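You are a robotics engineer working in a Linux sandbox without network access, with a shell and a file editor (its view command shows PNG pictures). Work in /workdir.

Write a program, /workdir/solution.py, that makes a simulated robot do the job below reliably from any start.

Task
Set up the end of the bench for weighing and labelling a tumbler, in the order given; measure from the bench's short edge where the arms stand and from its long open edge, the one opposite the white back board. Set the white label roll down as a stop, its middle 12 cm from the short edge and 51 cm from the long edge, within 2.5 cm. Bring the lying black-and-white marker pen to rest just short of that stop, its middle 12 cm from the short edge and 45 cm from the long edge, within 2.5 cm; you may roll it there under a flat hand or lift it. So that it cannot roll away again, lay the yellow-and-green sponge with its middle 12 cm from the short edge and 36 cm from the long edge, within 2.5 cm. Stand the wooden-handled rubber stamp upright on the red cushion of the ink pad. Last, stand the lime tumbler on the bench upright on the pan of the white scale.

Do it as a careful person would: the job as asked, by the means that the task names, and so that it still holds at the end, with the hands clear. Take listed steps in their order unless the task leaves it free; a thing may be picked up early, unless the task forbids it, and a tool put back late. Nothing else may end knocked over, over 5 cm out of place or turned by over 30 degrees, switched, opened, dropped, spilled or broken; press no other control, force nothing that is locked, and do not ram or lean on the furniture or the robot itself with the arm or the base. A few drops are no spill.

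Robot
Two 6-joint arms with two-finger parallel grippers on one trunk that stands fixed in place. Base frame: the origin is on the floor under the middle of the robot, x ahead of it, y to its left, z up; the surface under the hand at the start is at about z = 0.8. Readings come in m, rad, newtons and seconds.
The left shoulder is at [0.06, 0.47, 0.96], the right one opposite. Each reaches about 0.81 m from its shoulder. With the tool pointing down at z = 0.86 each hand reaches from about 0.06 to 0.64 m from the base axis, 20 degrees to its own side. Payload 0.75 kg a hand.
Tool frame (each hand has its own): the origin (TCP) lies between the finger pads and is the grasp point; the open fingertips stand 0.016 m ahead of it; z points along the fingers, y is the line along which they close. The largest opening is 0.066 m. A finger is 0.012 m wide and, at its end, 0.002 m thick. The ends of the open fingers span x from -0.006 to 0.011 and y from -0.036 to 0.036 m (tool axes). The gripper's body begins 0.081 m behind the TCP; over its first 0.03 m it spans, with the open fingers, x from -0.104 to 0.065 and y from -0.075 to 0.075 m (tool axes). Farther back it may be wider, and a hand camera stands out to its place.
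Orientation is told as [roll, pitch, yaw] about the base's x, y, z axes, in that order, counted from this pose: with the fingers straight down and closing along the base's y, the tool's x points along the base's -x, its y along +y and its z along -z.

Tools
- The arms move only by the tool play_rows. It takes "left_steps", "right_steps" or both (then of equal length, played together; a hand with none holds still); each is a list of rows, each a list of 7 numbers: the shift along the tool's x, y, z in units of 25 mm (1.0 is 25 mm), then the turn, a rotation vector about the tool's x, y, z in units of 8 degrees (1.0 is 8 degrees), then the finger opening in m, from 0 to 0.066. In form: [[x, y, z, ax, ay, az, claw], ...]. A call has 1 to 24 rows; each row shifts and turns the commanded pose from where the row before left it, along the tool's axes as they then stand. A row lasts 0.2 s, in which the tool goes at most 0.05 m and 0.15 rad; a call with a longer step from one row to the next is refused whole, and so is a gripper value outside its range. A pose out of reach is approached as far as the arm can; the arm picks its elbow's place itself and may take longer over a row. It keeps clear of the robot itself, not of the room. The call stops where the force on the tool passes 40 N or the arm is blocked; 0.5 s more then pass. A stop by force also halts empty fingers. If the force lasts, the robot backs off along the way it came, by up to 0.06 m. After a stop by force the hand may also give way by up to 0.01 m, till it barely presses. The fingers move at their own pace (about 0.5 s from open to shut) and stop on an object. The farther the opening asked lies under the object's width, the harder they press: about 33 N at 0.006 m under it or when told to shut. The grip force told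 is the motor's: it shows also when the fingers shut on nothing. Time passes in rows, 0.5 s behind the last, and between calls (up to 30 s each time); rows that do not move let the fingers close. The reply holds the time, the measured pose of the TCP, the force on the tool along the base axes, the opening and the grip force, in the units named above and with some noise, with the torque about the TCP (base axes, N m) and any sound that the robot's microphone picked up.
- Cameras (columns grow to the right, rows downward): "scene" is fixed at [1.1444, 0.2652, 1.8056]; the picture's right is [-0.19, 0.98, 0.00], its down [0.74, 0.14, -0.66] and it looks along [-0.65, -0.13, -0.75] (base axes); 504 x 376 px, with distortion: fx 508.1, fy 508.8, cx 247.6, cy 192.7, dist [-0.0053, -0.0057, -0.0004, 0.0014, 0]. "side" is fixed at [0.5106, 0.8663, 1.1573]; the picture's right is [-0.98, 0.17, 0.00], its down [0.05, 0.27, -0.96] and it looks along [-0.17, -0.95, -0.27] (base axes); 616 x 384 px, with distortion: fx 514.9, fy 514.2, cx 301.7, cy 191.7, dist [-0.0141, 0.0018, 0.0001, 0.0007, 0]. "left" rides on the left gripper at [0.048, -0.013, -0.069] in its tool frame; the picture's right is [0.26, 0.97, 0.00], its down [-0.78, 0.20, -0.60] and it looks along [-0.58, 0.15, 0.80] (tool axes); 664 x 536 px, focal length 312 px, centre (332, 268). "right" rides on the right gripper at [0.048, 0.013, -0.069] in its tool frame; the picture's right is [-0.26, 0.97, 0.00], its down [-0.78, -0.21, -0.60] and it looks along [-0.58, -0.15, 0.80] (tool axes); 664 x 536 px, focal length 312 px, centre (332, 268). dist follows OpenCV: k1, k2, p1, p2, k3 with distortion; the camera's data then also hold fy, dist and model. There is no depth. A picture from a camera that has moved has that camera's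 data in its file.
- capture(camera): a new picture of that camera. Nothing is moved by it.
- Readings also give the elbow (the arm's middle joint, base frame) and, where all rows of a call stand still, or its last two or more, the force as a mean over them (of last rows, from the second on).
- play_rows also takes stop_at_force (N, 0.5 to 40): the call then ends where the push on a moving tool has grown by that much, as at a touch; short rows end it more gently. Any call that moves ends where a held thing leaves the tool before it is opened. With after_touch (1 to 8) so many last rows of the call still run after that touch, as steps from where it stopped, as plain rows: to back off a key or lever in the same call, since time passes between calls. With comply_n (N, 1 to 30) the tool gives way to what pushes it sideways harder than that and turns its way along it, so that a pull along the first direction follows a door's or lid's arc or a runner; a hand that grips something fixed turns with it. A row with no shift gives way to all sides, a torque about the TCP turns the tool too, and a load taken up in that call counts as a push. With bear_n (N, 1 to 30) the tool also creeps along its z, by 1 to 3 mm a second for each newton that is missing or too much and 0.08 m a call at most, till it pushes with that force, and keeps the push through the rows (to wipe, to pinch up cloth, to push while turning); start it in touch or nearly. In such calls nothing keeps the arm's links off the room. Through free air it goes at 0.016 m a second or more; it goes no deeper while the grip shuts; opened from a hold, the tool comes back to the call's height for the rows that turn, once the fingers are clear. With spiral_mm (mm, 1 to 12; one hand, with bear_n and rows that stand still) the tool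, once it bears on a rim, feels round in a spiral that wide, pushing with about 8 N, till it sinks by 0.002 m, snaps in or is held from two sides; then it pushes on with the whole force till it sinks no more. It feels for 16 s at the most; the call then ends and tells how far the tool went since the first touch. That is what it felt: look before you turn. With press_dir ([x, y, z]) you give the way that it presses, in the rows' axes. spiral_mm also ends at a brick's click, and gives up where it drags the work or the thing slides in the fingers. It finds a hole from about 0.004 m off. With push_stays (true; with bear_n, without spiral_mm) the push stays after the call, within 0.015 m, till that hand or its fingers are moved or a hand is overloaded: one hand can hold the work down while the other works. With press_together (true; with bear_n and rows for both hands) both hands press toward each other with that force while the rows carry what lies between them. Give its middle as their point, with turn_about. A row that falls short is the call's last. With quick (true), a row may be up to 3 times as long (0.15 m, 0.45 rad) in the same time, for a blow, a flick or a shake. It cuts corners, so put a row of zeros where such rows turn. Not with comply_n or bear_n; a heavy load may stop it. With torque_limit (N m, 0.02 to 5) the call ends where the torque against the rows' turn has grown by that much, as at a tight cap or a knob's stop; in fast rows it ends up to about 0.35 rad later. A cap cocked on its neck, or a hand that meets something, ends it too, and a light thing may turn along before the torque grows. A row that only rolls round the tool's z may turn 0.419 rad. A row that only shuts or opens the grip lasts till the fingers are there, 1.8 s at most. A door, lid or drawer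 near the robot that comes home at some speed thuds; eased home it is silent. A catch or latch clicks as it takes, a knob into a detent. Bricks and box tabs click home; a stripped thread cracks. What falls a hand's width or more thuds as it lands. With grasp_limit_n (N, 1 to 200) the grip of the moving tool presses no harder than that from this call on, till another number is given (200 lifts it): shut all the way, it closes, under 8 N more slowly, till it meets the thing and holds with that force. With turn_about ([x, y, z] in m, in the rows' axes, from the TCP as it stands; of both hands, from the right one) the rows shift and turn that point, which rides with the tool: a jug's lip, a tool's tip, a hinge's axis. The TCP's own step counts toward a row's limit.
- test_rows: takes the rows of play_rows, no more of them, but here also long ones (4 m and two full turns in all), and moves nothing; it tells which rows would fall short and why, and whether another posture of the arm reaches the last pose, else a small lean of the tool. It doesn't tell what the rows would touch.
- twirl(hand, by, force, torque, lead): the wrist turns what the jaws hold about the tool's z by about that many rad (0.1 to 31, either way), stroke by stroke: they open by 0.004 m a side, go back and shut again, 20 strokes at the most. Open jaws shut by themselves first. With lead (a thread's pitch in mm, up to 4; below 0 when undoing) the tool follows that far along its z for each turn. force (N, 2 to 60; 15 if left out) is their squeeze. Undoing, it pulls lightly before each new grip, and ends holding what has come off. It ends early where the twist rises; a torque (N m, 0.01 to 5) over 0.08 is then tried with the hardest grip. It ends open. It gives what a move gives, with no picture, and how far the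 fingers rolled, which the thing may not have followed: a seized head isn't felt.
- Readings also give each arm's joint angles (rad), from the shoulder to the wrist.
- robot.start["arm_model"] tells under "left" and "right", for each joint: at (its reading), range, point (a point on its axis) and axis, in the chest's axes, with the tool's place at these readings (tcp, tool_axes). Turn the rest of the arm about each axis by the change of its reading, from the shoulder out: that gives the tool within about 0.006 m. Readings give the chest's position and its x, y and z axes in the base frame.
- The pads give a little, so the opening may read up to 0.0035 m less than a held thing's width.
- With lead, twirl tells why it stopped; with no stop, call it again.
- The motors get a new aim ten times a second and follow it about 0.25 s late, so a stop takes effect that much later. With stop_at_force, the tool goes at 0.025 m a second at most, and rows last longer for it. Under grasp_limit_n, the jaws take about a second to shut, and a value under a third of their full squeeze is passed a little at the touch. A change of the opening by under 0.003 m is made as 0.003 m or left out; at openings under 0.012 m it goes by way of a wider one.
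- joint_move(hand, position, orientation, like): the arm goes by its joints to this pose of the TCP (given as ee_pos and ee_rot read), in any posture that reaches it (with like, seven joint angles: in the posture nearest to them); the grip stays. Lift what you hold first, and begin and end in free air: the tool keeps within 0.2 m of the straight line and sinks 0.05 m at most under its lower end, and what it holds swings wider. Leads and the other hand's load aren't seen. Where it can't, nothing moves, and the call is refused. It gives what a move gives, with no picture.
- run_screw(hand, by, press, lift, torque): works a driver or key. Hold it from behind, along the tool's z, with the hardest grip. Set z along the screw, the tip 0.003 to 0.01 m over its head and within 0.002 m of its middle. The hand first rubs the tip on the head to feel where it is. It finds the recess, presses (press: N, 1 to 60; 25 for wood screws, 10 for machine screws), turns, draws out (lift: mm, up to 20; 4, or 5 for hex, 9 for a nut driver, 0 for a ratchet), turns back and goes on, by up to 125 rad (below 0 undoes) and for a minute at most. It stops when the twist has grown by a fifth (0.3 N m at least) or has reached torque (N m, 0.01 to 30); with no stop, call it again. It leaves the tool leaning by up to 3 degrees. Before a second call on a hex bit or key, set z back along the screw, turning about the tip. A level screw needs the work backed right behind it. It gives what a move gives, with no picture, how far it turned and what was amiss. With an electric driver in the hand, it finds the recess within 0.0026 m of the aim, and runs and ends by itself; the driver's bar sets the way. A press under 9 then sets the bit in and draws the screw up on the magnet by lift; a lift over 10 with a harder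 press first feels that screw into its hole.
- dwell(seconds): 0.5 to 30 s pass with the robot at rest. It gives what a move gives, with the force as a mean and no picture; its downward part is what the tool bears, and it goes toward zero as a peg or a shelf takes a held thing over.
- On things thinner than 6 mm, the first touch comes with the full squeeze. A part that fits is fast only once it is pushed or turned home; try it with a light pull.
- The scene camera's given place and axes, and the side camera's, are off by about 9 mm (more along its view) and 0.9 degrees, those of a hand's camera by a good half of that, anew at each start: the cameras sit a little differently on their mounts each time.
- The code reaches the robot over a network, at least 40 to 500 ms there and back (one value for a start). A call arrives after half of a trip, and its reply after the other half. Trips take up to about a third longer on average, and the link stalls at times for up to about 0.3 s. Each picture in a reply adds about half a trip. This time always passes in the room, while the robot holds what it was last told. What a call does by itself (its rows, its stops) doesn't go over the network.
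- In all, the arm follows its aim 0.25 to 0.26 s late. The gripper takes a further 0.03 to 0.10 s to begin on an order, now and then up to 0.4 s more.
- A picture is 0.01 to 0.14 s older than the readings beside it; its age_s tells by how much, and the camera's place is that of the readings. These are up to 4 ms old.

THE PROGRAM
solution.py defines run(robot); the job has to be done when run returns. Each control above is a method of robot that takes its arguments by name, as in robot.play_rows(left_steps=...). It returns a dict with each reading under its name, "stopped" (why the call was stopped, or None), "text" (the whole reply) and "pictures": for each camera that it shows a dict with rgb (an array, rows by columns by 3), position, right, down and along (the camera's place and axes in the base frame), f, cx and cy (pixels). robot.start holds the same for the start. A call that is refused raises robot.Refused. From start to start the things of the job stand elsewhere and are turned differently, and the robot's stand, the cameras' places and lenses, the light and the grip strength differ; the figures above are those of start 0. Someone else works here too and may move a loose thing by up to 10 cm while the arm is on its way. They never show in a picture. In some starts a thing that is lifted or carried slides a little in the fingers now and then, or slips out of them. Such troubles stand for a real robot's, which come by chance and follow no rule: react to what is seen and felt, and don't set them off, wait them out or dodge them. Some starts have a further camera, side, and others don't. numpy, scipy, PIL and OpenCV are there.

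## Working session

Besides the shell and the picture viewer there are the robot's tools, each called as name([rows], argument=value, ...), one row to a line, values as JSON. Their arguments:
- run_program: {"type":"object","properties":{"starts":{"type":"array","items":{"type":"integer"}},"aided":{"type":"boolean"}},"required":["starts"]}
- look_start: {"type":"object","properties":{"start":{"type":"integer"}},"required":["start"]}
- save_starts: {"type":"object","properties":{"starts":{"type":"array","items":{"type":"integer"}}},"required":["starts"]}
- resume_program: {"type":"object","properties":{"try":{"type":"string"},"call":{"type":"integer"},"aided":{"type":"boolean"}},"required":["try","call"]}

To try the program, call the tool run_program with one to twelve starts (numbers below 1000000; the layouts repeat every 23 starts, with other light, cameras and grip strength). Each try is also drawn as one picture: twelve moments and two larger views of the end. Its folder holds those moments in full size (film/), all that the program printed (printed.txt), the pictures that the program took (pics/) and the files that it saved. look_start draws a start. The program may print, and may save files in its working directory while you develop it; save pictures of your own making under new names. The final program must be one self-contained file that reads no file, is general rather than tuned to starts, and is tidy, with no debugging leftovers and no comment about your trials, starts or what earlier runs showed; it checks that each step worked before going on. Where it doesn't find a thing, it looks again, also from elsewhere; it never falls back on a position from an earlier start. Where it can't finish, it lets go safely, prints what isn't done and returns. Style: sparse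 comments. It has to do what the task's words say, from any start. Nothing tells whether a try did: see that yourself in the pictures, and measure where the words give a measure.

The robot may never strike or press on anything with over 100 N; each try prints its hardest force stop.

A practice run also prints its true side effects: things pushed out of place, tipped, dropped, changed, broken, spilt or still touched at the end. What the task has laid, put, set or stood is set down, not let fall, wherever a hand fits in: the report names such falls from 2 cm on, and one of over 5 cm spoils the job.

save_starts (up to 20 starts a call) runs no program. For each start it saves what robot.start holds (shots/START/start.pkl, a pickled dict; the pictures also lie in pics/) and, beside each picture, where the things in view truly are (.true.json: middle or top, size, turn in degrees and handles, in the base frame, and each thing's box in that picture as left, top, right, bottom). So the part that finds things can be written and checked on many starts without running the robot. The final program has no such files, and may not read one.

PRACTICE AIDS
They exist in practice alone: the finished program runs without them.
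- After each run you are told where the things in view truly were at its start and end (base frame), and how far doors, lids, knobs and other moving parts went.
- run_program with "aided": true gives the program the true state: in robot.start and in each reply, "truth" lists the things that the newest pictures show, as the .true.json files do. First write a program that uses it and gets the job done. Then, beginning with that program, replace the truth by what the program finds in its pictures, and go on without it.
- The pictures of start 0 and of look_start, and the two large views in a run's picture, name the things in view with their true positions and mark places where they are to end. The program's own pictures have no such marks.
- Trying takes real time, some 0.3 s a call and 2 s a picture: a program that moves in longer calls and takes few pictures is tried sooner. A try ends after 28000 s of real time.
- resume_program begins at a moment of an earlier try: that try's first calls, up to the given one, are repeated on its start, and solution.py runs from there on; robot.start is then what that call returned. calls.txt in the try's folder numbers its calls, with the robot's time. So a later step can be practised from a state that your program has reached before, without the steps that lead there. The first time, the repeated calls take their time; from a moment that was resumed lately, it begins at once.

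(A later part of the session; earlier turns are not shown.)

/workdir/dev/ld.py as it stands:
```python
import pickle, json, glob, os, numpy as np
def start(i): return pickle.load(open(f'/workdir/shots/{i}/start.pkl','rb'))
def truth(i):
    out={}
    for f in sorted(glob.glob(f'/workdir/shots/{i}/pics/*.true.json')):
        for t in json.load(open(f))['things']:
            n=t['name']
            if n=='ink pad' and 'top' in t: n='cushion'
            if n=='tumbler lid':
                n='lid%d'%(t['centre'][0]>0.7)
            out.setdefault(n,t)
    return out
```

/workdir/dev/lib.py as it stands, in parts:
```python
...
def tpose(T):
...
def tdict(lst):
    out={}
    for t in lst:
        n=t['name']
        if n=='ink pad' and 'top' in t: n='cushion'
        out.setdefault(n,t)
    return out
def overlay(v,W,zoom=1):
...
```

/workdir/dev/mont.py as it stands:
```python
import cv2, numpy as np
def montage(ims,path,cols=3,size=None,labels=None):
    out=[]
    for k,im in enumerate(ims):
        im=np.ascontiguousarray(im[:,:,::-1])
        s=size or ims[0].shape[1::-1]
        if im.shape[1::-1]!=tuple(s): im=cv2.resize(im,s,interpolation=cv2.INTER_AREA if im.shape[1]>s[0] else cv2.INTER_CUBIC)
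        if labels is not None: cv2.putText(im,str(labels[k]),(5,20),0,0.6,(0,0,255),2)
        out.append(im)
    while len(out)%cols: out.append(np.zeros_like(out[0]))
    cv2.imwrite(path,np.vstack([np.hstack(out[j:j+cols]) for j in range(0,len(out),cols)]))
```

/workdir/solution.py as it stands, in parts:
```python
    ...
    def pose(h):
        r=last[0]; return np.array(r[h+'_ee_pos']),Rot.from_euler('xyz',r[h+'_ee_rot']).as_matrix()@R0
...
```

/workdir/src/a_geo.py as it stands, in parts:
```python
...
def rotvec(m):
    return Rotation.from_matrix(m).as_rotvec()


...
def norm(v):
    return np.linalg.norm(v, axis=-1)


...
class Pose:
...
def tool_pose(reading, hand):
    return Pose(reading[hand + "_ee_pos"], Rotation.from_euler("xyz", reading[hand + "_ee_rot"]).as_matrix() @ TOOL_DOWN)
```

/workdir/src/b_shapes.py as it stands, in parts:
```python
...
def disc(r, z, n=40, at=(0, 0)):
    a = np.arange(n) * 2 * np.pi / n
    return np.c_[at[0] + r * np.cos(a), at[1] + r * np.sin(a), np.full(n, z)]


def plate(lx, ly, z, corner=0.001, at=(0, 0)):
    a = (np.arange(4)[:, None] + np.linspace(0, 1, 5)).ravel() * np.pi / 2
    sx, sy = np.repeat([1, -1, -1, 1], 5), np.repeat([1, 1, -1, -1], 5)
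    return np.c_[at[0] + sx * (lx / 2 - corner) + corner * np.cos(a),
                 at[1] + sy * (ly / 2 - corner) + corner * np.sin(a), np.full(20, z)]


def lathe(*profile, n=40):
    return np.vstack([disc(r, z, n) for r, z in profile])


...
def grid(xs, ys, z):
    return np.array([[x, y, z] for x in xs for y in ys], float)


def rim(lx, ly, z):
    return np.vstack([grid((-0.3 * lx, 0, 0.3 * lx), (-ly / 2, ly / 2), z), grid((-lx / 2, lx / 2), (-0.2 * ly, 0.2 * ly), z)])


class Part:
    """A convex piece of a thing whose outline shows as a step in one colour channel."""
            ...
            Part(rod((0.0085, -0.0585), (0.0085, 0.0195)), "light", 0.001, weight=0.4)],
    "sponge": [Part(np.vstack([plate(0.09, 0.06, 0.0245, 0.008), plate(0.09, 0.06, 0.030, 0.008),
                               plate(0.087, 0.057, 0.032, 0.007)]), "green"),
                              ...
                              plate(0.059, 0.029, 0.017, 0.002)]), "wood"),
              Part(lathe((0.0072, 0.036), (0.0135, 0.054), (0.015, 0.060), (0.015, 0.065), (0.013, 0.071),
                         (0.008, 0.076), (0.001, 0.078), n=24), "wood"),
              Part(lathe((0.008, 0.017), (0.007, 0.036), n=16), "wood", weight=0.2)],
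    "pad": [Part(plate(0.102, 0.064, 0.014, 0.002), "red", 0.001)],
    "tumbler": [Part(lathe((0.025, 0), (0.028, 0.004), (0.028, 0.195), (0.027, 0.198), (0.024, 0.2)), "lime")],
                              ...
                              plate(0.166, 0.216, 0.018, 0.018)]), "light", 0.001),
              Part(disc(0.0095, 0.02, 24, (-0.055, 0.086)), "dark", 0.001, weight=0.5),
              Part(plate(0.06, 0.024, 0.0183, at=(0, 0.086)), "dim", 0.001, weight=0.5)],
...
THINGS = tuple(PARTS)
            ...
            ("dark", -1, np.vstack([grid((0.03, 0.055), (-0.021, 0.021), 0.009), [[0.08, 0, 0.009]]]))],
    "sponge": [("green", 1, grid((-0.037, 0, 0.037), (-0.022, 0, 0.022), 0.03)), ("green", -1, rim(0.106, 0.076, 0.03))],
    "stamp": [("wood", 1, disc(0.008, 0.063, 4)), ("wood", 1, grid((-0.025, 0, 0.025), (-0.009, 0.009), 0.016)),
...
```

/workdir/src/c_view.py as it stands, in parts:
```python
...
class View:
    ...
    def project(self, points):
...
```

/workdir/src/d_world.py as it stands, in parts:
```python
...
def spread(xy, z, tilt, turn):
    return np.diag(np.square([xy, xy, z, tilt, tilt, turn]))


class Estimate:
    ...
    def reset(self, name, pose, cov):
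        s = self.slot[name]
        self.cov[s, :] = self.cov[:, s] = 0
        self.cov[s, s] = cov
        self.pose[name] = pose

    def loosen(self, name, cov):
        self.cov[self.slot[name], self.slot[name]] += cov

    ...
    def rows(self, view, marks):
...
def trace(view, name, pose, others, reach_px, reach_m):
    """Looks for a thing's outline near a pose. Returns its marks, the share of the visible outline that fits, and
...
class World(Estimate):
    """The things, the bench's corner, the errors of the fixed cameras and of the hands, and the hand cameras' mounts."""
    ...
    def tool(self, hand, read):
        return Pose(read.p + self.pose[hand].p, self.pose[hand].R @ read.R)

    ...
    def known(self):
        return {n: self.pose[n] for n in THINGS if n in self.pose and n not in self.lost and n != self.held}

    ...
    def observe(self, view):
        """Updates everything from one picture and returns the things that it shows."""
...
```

```bash
cd /workdir; cat > dev/t4.py <<'E'
exec(open('/workdir/dev/lib.py').read())
import pickle
L=pickle.load(open(sys.argv[1],'rb'))
T=tpose(tdict(L[0]['truth']))
W=World(L[0])
for n in THINGS: W.reset(n,T[n],spread(0.0004,0.0002,0.002,0.006))
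W.reset('bench',Pose([0.23,float(sys.argv[2]),TOP]),spread(0.002,0.0002,0.001,0.001))
res={};ims={}
for k,r in enumerate(L):
    for c,p in r['pictures'].items():
        v=View(c,p,r)
        if c in HANDS: W.loosen(c,spread(0.004,0.004,0.04,0.04))
        seen=W.observe(v)
        for n in seen:
            ms=trace(v,n,W.pose[n],W.known(),2,0.0015)[0]
            for m in ms:
                if len(m.points)>5:
                    d=v.project(W.pose[n](m.points))[1].mean()
                    if d<0.35:
                        key=(n,round(float(m.points[:,2].mean()),1) if 0 else int(np.argmin([norm(pp.points.mean(0)-m.points.mean(0))+abs(np.ptp(pp.points[:,0])-np.ptp(m.points[:,0]))*0.3 for pp in PARTS[n]])))
                        res.setdefault(key,[]).append(-np.median(W.rows(v,m)[0])*d/v.f[0]*1000)
        if c in HANDS:
            e=W.pose[c]; rd=tool_pose(r,c); sd=np.sqrt(np.diag(W.cov)[W.slot[c]])
            print('%2d %-5s'%(k,c),'q',np.array2string(np.array(r[c+'_joint angles'])[[0,1,3,4,5,6]],precision=2,suppress_small=True,floatmode='fixed'),'dp',np.round(e.p*1000).astype(int),'dr',np.degrees(rotvec(e.R)).round(1),'sd %.1f %.1f'%(sd[:3].max()*1000,np.degrees(sd[3:].max())),''.join((n[:2].upper() if n in v.fresh else n[:2]) for n in THINGS if n in seen))
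        ims[k]=overlay(v,W)
print(W.pose['bench'].p)
for k,v in sorted(res.items()): print(k,len(v),np.round(np.percentile(v,[20,50,80]),2))
ks=[18,22,39,42,4,31]
montage([ims[k] for k in ks],'/workdir/dev/a.png',3,labels=ks)
E
python3 dev/t4.py runs/005_start3/log.pkl 0.35
```

```text
 0 right q [0.53 0.07 1.52 0.00 1.56 0.53] dp [-2  0  1] dr [2.1 0.9 0. ] sd 1.7 0.5 rostpa
 0 left  q [0.95 0.50 0.99 0.00 1.67 0.95] dp [-4 -8  2] dr [-3.2  0.5 -4.1] sd 1.0 0.3 pespPAsc
 2 right q [ 0.61 -0.16  1.46 -0.00  1.85  0.61] dp [-4  1  1] dr [1.7 1.  0.6] sd 1.6 0.3 ropestpa
 3 right q [ 0.62 -0.17  1.46 -0.00  1.85 -0.15] dp [-2  0  1] dr [1.8 1.1 0.8] sd 0.9 0.2 ropespstpatusc
 4 right q [ 0.62 -0.17  1.46  0.00  1.86 -0.96] dp [-3  1  1] dr [1.8 0.8 0.7] sd 1.1 0.2 ropespstpatu
 5 right q [ 0.83  0.28  0.96 -0.01  1.88  0.04] dp [-1 -1  2] dr [1.4 1.5 0.9] sd 0.7 0.2 ropespstpatusc
 6 right q [0.84 0.30 0.96 0.00 1.88 0.84] dp [-1 -1  3] dr [1.5 1.6 0.7] sd 0.8 0.2 ropespstpatusc
 7 right q [0.84 0.30 0.96 0.00 1.88 1.62] dp [-3 -1  2] dr [1.5 1.5 0.8] sd 1.1 0.3 ropestpatu
 8 right q [0.83 0.30 0.96 0.00 1.88 2.40] dp [-3 -1  2] dr [1.8 1.5 0.9] sd 1.8 0.4 ropatu
 9 right q [0.41 0.25 1.14 0.12 2.00 0.46] dp [-2 -1  2] dr [2.3 0.6 0.5] sd 1.2 0.3 ropestpa
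10 right q [ 0.52 -0.05  1.54 -0.13  1.45  0.52] dp [-2 -1  1] dr [1.9 1.  0.2] sd 1.4 0.3 rostpatu
11 right q [ 0.46  0.20  1.20  0.02  1.37 -0.07] dp [ 0 -1  3] dr [1.5 0.8 0.6] sd 2.2 0.4 patusc
12 right q [ 0.73  0.47  0.85 -0.11  1.31  0.20] dp [ 3 -3  2] dr [1.3 1.6 0.8] sd 1.7 0.3 pasc
13 right q [ 0.62 -0.16  1.46  0.01  1.84  0.62] dp [-3  1  2] dr [1.8 1.1 0.6] sd 1.3 0.3 ropestpa
14 right q [ 0.73 -0.35  1.97  0.00  1.52  0.74] dp [-6  0  5] dr [ 1.8  1.6 -0.1] sd 1.8 0.4 rostpa
15 right q [ 0.73 -0.26  1.34 -0.00  2.04  0.72] dp [-5  1  3] dr [1.3 1.2 1. ] sd 2.4 0.4 ropestpa
16 right q [ 0.62 -0.18  1.45 -0.00  1.86  0.62] dp [-4  1  2] dr [1.7 1.1 0.7] sd 1.3 0.3 ropestpa
17 right q [0.44 0.10 1.76 0.00 1.28 0.44] dp [-2  1  1] dr [ 1.5  0.6 -0.4] sd 1.1 0.5 rostpa
18 right q [0.45 0.21 1.94 0.01 0.99 0.45] dp [-1 -1  1] dr [ 1.8  0.6 -1. ] sd 0.7 0.4 rostpa
21 right q [ 0.51  0.41  1.31 -0.00  1.42  0.51] dp [-2 -1  2] dr [ 2.2  0.8 -0.2] sd 1.0 0.4 rostpatu
22 right q [0.51 0.45 1.44 0.00 1.25 0.51] dp [-1 -1  2] dr [ 1.8  0.8 -0.5] sd 0.6 0.4 rostpa
25 right q [ 0.08 -0.37  1.75  0.01  1.77  0.08] dp [-3 -1  1] dr [ 2.5 -0.1  0.5] sd 5.5 0.9 ropa
26 right q [ 0.08 -0.37  1.75  0.00  1.76  0.08] dp [-4 -2  2] dr [ 2.7 -0.   0.4] sd 6.1 1.1 ropa
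27 right q [ 0.08 -0.37  1.75 -0.01  1.76  0.08] dp [-4 -3  6] dr [ 2.5 -0.1  0.7] sd 6.1 2.1 ro
28 right q [ 0.08 -0.38  1.75  0.00  1.76  0.07] dp [-2  0  9] dr [1.9 0.5 0.4] sd 3.5 0.5 rosttu
29 left  q [ 0.62 -0.19  1.47 -0.00  1.85  0.61] dp [  0 -11   4] dr [-2.5 -0.4 -4.6] sd 3.7 0.6 pesp
30 left  q [ 0.62 -0.18  1.47 -0.00  1.85 -0.16] dp [-3 -7  1] dr [-3.2 -0.8 -4.6] sd 1.1 0.2 pespstpatusc
31 left  q [ 0.62 -0.17  1.47 -0.00  1.85 -0.96] dp [-2 -7  1] dr [-3.1 -1.  -4.7] sd 1.2 0.3 ropespstpatu
32 left  q [0.83 0.30 0.96 0.00 1.88 0.04] dp [-3 -6  1] dr [-3.3 -0.1 -4.7] sd 0.8 0.2 pespstpatusc
33 left  q [0.83 0.30 0.95 0.00 1.88 0.83] dp [-7 -4 -6] dr [-4.  -1.  -4.4] sd 1.8 0.4 pespsc
34 left  q [0.83 0.31 0.95 0.00 1.88 1.62] dp [ 7 10 -3] dr [-6.4  1.7 -4.8] sd 2.5 0.5 pesp
35 left  q [0.74 0.64 0.48 0.05 2.19 0.25] dp [-3 -4  0] dr [-4.  -0.  -4.7] sd 0.9 0.2 pesppatusc
36 left  q [ 0.73  0.52  0.83 -0.10  1.33  0.20] dp [-2 -3  5] dr [-1.3 -1.7 -4.2] sd 1.1 0.3 patusc
37 left  q [ 0.62 -0.21  1.48  0.00  1.83  0.62] dp [ -2 -10   3] dr [-2.7 -0.8 -4.7] sd 4.6 0.9 pesp
38 left  q [0.70 0.44 1.29 0.00 1.41 0.69] dp [ -3   2 -10] dr [-6.3 -1.8 -3.6] sd 0.9 0.3 pespPAsc
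39 left  q [0.70 0.53 1.43 0.00 1.18 0.69] dp [ -4  -4 -10] dr [-2.2 -6.9 -3. ] sd 0.7 0.7 rosppaSC
41 left  q [ 0.92  0.67  1.01 -0.05  1.12  0.93] dp [-2 -5  4] dr [-2.1 -1.  -3.5] sd 1.3 0.3 pesttusc
42 left  q [ 0.92  0.72  1.16 -0.05  0.91  0.94] dp [-2 -4  3] dr [-1.8 -1.1 -3.2] sd 1.7 0.4 pesc
44 left  q [0.87 0.26 1.14 0.00 1.76 0.86] dp [-4 -9  0] dr [-3.1 -0.1 -4.4] sd 1.6 0.3 pespsc
45 left  q [0.87 0.22 1.15 0.00 1.77 0.86] dp [ -4 -10   0] dr [-2.9 -0.1 -4.3] sd 1.7 0.4 pespsc
46 left  q [0.87 0.22 1.15 0.00 1.77 0.87] dp [-2  0  2] dr [-4.4  0.4 -4.4] sd 2.7 0.6 pesp
47 left  q [0.87 0.22 1.15 0.00 1.78 0.87] dp [-5 -8  1] dr [-3.2 -0.1 -4.3] sd 1.5 0.4 pespsttu
[0.23130991 0.34983132 0.79989263]
('pad', 0) 5 [-0.49 -0.3  -0.21]
('pen', 0) 7 [-0.25  0.16  0.22]
('pen', 1) 9 [-0.38 -0.19 -0.03]
('pen', 2) 6 [-0.12 -0.03  0.22]
('roll', 0) 24 [-0.07  0.01  0.17]
('scale', 0) 2 [0.04 0.06 0.09]
('scale', 1) 6 [-0.67 -0.53 -0.11]
('scale', 2) 7 [-0.03  0.05  0.62]
('sponge', 0) 7 [0.31 1.05 2.25]
('sponge', 1) 5 [1.3  1.97 2.23]
('stamp', 0) 7 [-1.11 -0.91 -0.48]
('stamp', 1) 9 [-0.03  0.04  0.28]
('tumbler', 0) 9 [-0.19 -0.11  0.04]
```

View /workdir/dev/a.png

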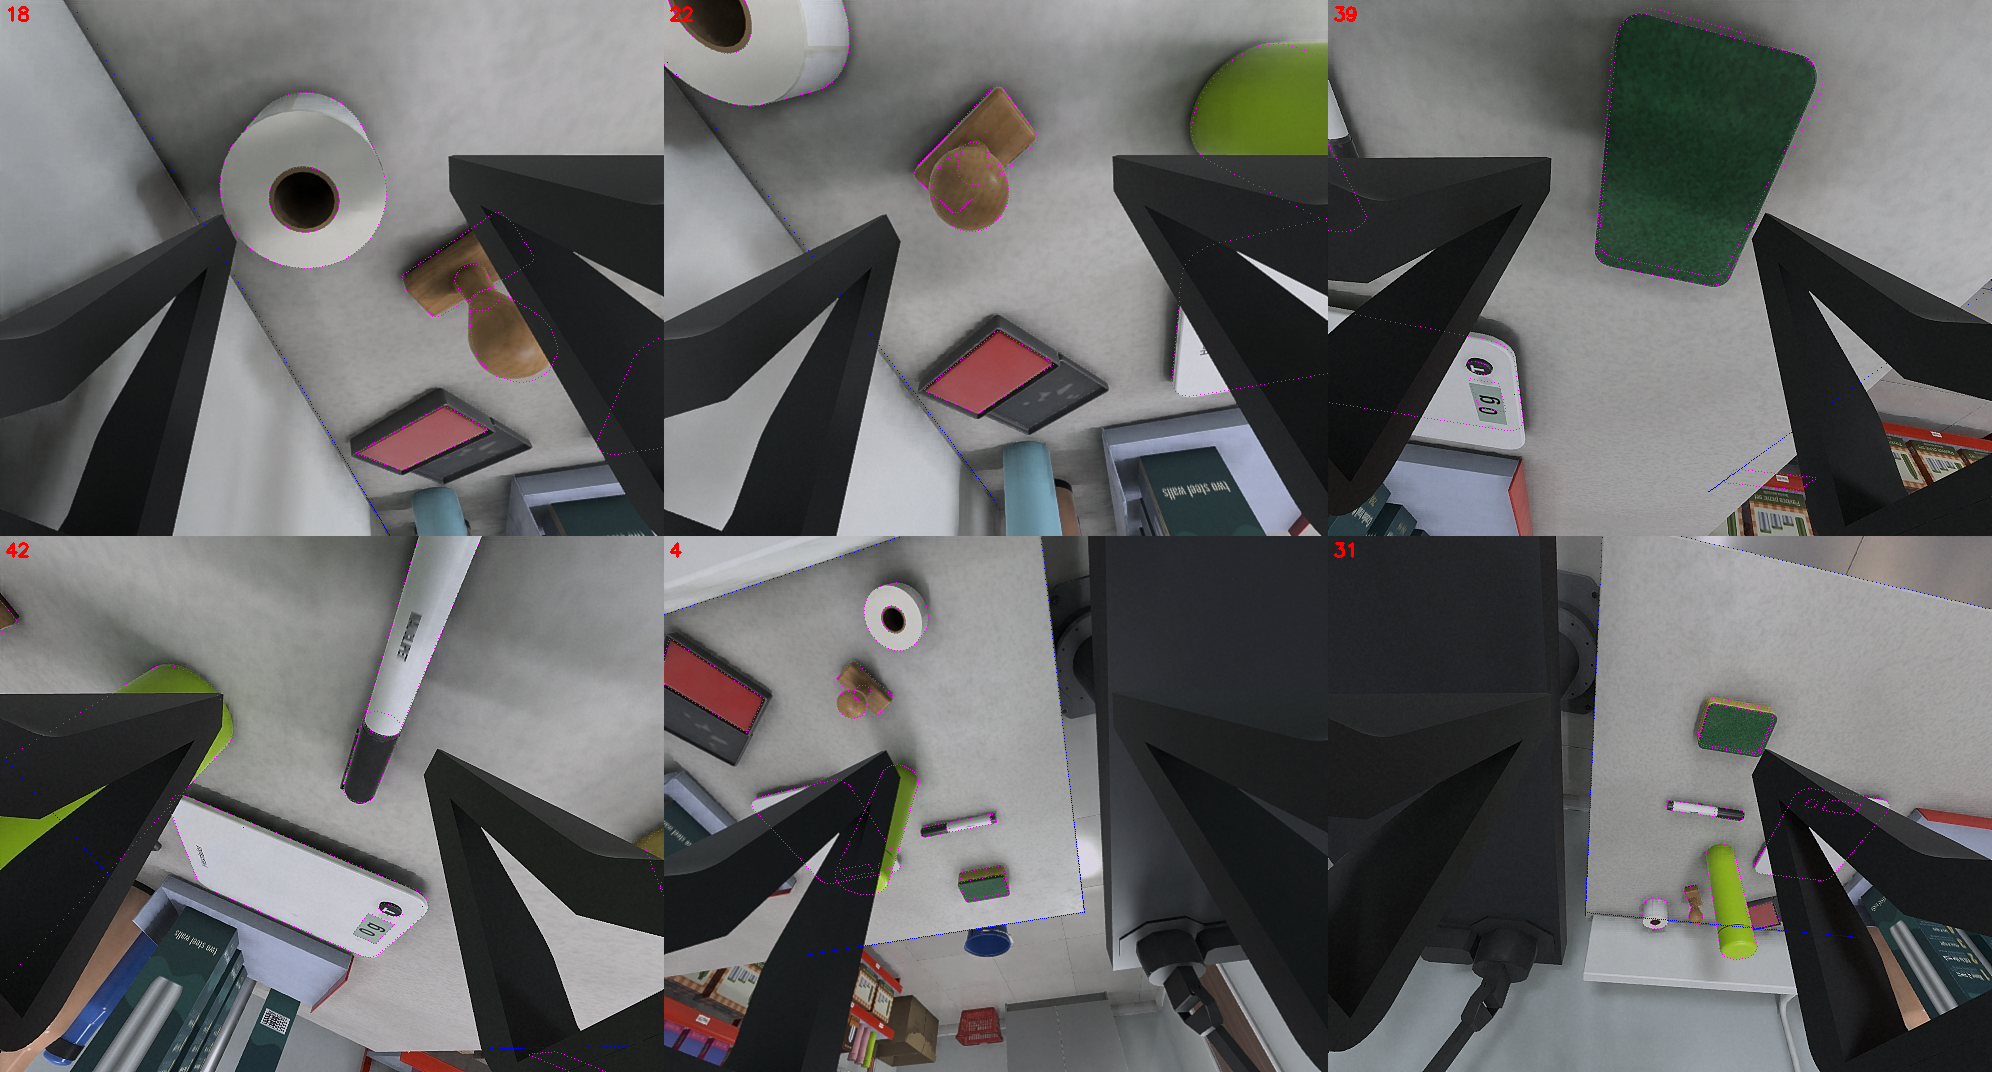

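```bash
cd /workdir; cat > dev/t5.py <<'E'
exec(open('/workdir/dev/lib.py').read())
import pickle
def sponge(lx,ly,c,zg,bev):
    return [Part(np.vstack([plate(lx,ly,zg,c),plate(lx,ly,0.032-bev,c),plate(lx-0.6*bev,ly-0.6*bev,0.032-0.3*bev,c),plate(lx-2*bev,ly-2*bev,0.032,c-bev)]),"green"),
            Part(np.vstack([plate(lx-2*bev,ly-2*bev,0,c-bev),plate(lx,ly,bev,c),plate(lx,ly,zg,c)]),"yellow",0.001,weight=0.3)]
PARTS['sponge']=sponge(0.096,0.066,0.009,0.024,0.002)
L=pickle.load(open('/workdir/runs/005_start3/log.pkl','rb'))
T=tpose(tdict(L[0]['truth']))
W=World(L[0])
for n in THINGS: W.reset(n,T[n],spread(0.0004,0.0002,0.002,0.006))
W.reset('bench',Pose([0.23,0.35,TOP]),spread(0.002,0.0002,0.001,0.001))
V={}
for k in [0,29,30,31,32,33,34,35,37,38,39,40,44]:
    r=L[k]
    for c,p in r['pictures'].items():
        if k==0 and c!='left': continue
        v=View(c,p,r); W.reset('pad',T['pad'],spread(0.0004,0.0002,0.002,0.006)); seen=W.observe(v); V[k]=v
        ms=trace(v,'sponge',W.pose['sponge'],W.known(),2,0.002)[0]
        e=W.pose[c]
        print(k,np.round(e.p*1000).astype(int),np.degrees(rotvec(e.R)).round(1),[ (len(m.points),np.percentile(-W.rows(v,m)[0]*v.project(W.pose['sponge'](m.points))[1]/v.f[0]*1000,[20,50,80]).round(1).tolist()) for m in ms if len(m.points)],seen)
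ims=[]
for k in (38,39,40):
    v=V[k]; u=v.project(W.pose['sponge']([0,0,0.02]))[0]; z={38:4,39:2,40:5}[k]
    im=overlay(v,W,z); x,y=np.int32(u*z); im=np.pad(im,((320,320),(320,320),(0,0))); ims.append(im[y:y+640,x:x+640])
montage(ims,'/workdir/dev/a.png',3)
E
python3 dev/t5.py
```

```text
0 [-4 -9  2] [-3.   0.5 -3.8] [(45, [-1.7, -0.7, -0.4]), (32, [-0.5, 0.2, 0.4])] {'sponge', 'pad', 'pen', 'scale'}
29 [-4  0  2] [-3.9 -0.7 -4.6] [(32, [-1.5, -0.8, -0.5]), (23, [-0.2, 0.1, 0.4])] {'sponge', 'pen'}
30 [-3 -7  4] [-3.1 -0.6 -4.6] [(40, [-1.7, -0.8, -0.6]), (21, [-0.6, -0.5, -0.3])] {'sponge', 'stamp', 'pen', 'scale', 'tumbler', 'pad'}
31 [-5 -8  4] [-2.9 -1.1 -4.6] [(39, [-1.6, -1.2, -0.4]), (23, [-0.6, -0.4, -0.1])] {'sponge', 'roll', 'stamp', 'pen', 'tumbler', 'pad'}
32 [-4 -8  4] [-2.9  0.  -4.5] [(54, [-0.7, -0.6, -0.4]), (12, [0.2, 0.3, 0.4])] {'sponge', 'stamp', 'pen', 'scale', 'tumbler', 'pad'}
33 [-3 -9  5] [-2.8  0.2 -4.5] [(50, [-0.7, -0.5, -0.3]), (11, [0.0, 0.1, 0.2])] {'sponge', 'pen', 'scale'}
34 [ -6 -10   5] [-2.7 -0.1 -4.6] [(51, [-0.7, -0.5, -0.5]), (25, [0.5, 0.6, 0.9])] {'sponge', 'pen'}
35 [-2 -6  3] [-3.6  0.2 -4.5] [(56, [-0.6, -0.4, -0.2]), (10, [1.5, 1.6, 1.6])] {'sponge', 'pen', 'scale', 'tumbler', 'pad'}
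37 [-4 -2  4] [-3.6 -0.8 -4.6] [(34, [-1.4, -0.6, -0.3]), (23, [0.0, 0.2, 0.5])] {'sponge', 'pen'}
38 [-3 -6  3] [-2.8 -0.4 -3.4] [(60, [-0.2, -0.1, -0.0])] {'sponge', 'pad', 'pen', 'scale'}
39 [-2 -5  2] [-2.8 -0.7 -2.9] [(57, [-0.1, 0.0, 0.1])] {'sponge', 'scale'}
40 [-1  8  7] [-0.8 -0.3  0.4] [(34, [-0.6, -0.5, -0.3]), (20, [0.2, 0.5, 0.6])] {'sponge', 'pen'}
44 [-5 -9  5] [-2.9  0.3 -4.1] [(52, [-0.8, -0.4, -0.2]), (13, [-0.0, 0.1, 0.3])] {'sponge', 'pen', 'scale'}
```

View /workdir/dev/a.png

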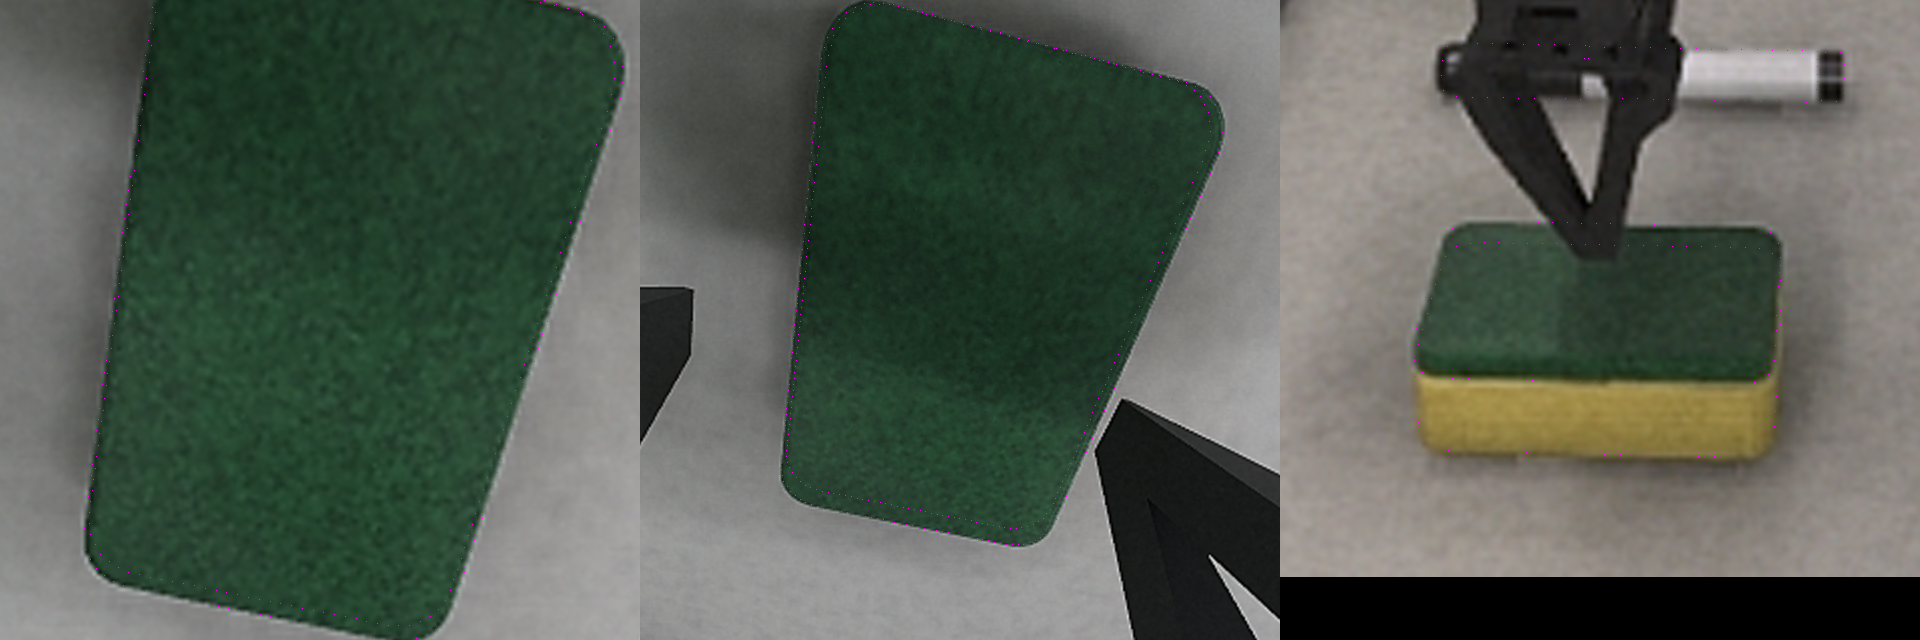

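```bash
cd /workdir; python3 - <<'E'
s=open('src/b_shapes.py').read()
a=s.index('    "sponge": [Part('); b=s.index('              Part(lathe((0.0072')
s=s[:a]+'''    "sponge": [Part(np.vstack([plate(0.0955, 0.0655, 0.0255, 0.009), plate(0.0955, 0.0655, 0.030, 0.009),
                               plate(0.094, 0.064, 0.0314, 0.009), plate(0.0915, 0.0615, 0.032, 0.007)]), "green"),
               Part(np.vstack([plate(0.092, 0.062, 0, 0.007), plate(0.096, 0.066, 0.002, 0.009),
                               plate(0.096, 0.066, 0.0245, 0.009)]), "yellow", 0.001, weight=0.3)],
    "stamp": [Part(np.vstack([plate(0.061, 0.031, 0.0045, 0.003), plate(0.061, 0.031, 0.014, 0.003),
                              plate(0.057, 0.027, 0.0165, 0.002)]), "wood"),
'''+s[b:]
s=s.replace('grid((-0.037, 0, 0.037), (-0.022, 0, 0.022), 0.03)), ("green", -1, rim(0.106, 0.076, 0.03))','grid((-0.039, 0, 0.039), (-0.024, 0, 0.024), 0.03)), ("green", -1, rim(0.116, 0.086, 0.03))')
s=s.replace('plate(0.102, 0.064, 0.014, 0.002)','plate(0.1015, 0.0635, 0.014, 0.002)').replace('disc(0.0095, 0.02, 24','disc(0.009, 0.02, 24')
open('src/b_shapes.py','w').write(s)
E
cat > dev/t6.py <<'E'
exec(open('/workdir/dev/lib.py').read())
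def box(im,v,pose,xs,ys,zs,z,col):
    P=np.array([[x,y,zz] for x in xs for y in ys for zz in zs]); uv=(v.project(pose(P))[0]+0.5)*z
    for a in range(8):
        for b in range(a):
            if bin(a^b).count('1')==1: cv2.line(im,tuple(np.int32(uv[a]).tolist()),tuple(np.int32(uv[b]).tolist()),col,1)
ims=[]
for i,cam,y0 in [(3,'side',.35),(2,'side',.25),(15,'scene',.4),(23,'scene',.4)]:
    s=start(i); W=World(s); T=tpose(truth(i))
    for n in THINGS: W.reset(n,T[n],spread(0.0004,0.0002,0.002,0.006))
    V={}
    for c in ['left','right',cam]: V[c]=View(c,s['pictures'][c],s); W.observe(V[c])
    v=V[cam]; z=2
    im=cv2.resize(np.uint8(np.clip(v.im**0.55*200,0,255)),None,fx=z,fy=z,interpolation=cv2.INTER_CUBIC)
    for h in HANDS:
        t=W.tool(h,tool_pose(s,h))
        box(im,v,t,(-.035,.03),(-.075,.075),(-.081,-.12),z,(255,0,0))
        box(im,v,t,(-.104,-.035),(-.028,.028),(-.081,-.15),z,(0,255,0))
        box(im,v,t,(.03,.065),(-.025,.025),(-.062,-.11),z,(255,255,0))
        box(im,v,t,(-.04,.03),(-.035,.035),(-.12,-.22),z,(0,255,255))
    box(im,v,Pose([.23,y0,TOP]),(0.02,.6),(-.73,-.75),(0,.12),z,(255,0,255))
    box(im,v,Pose(),(-.16,.2),(-.6,.6),(.78,.833),z,(255,128,0))
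    ims.append(im[:660,(200 if cam=='side' else 0):][:,:1000])
montage(ims,'/workdir/dev/a.png',2)
E
python3 dev/t6.py
```

```text
(no output)
```

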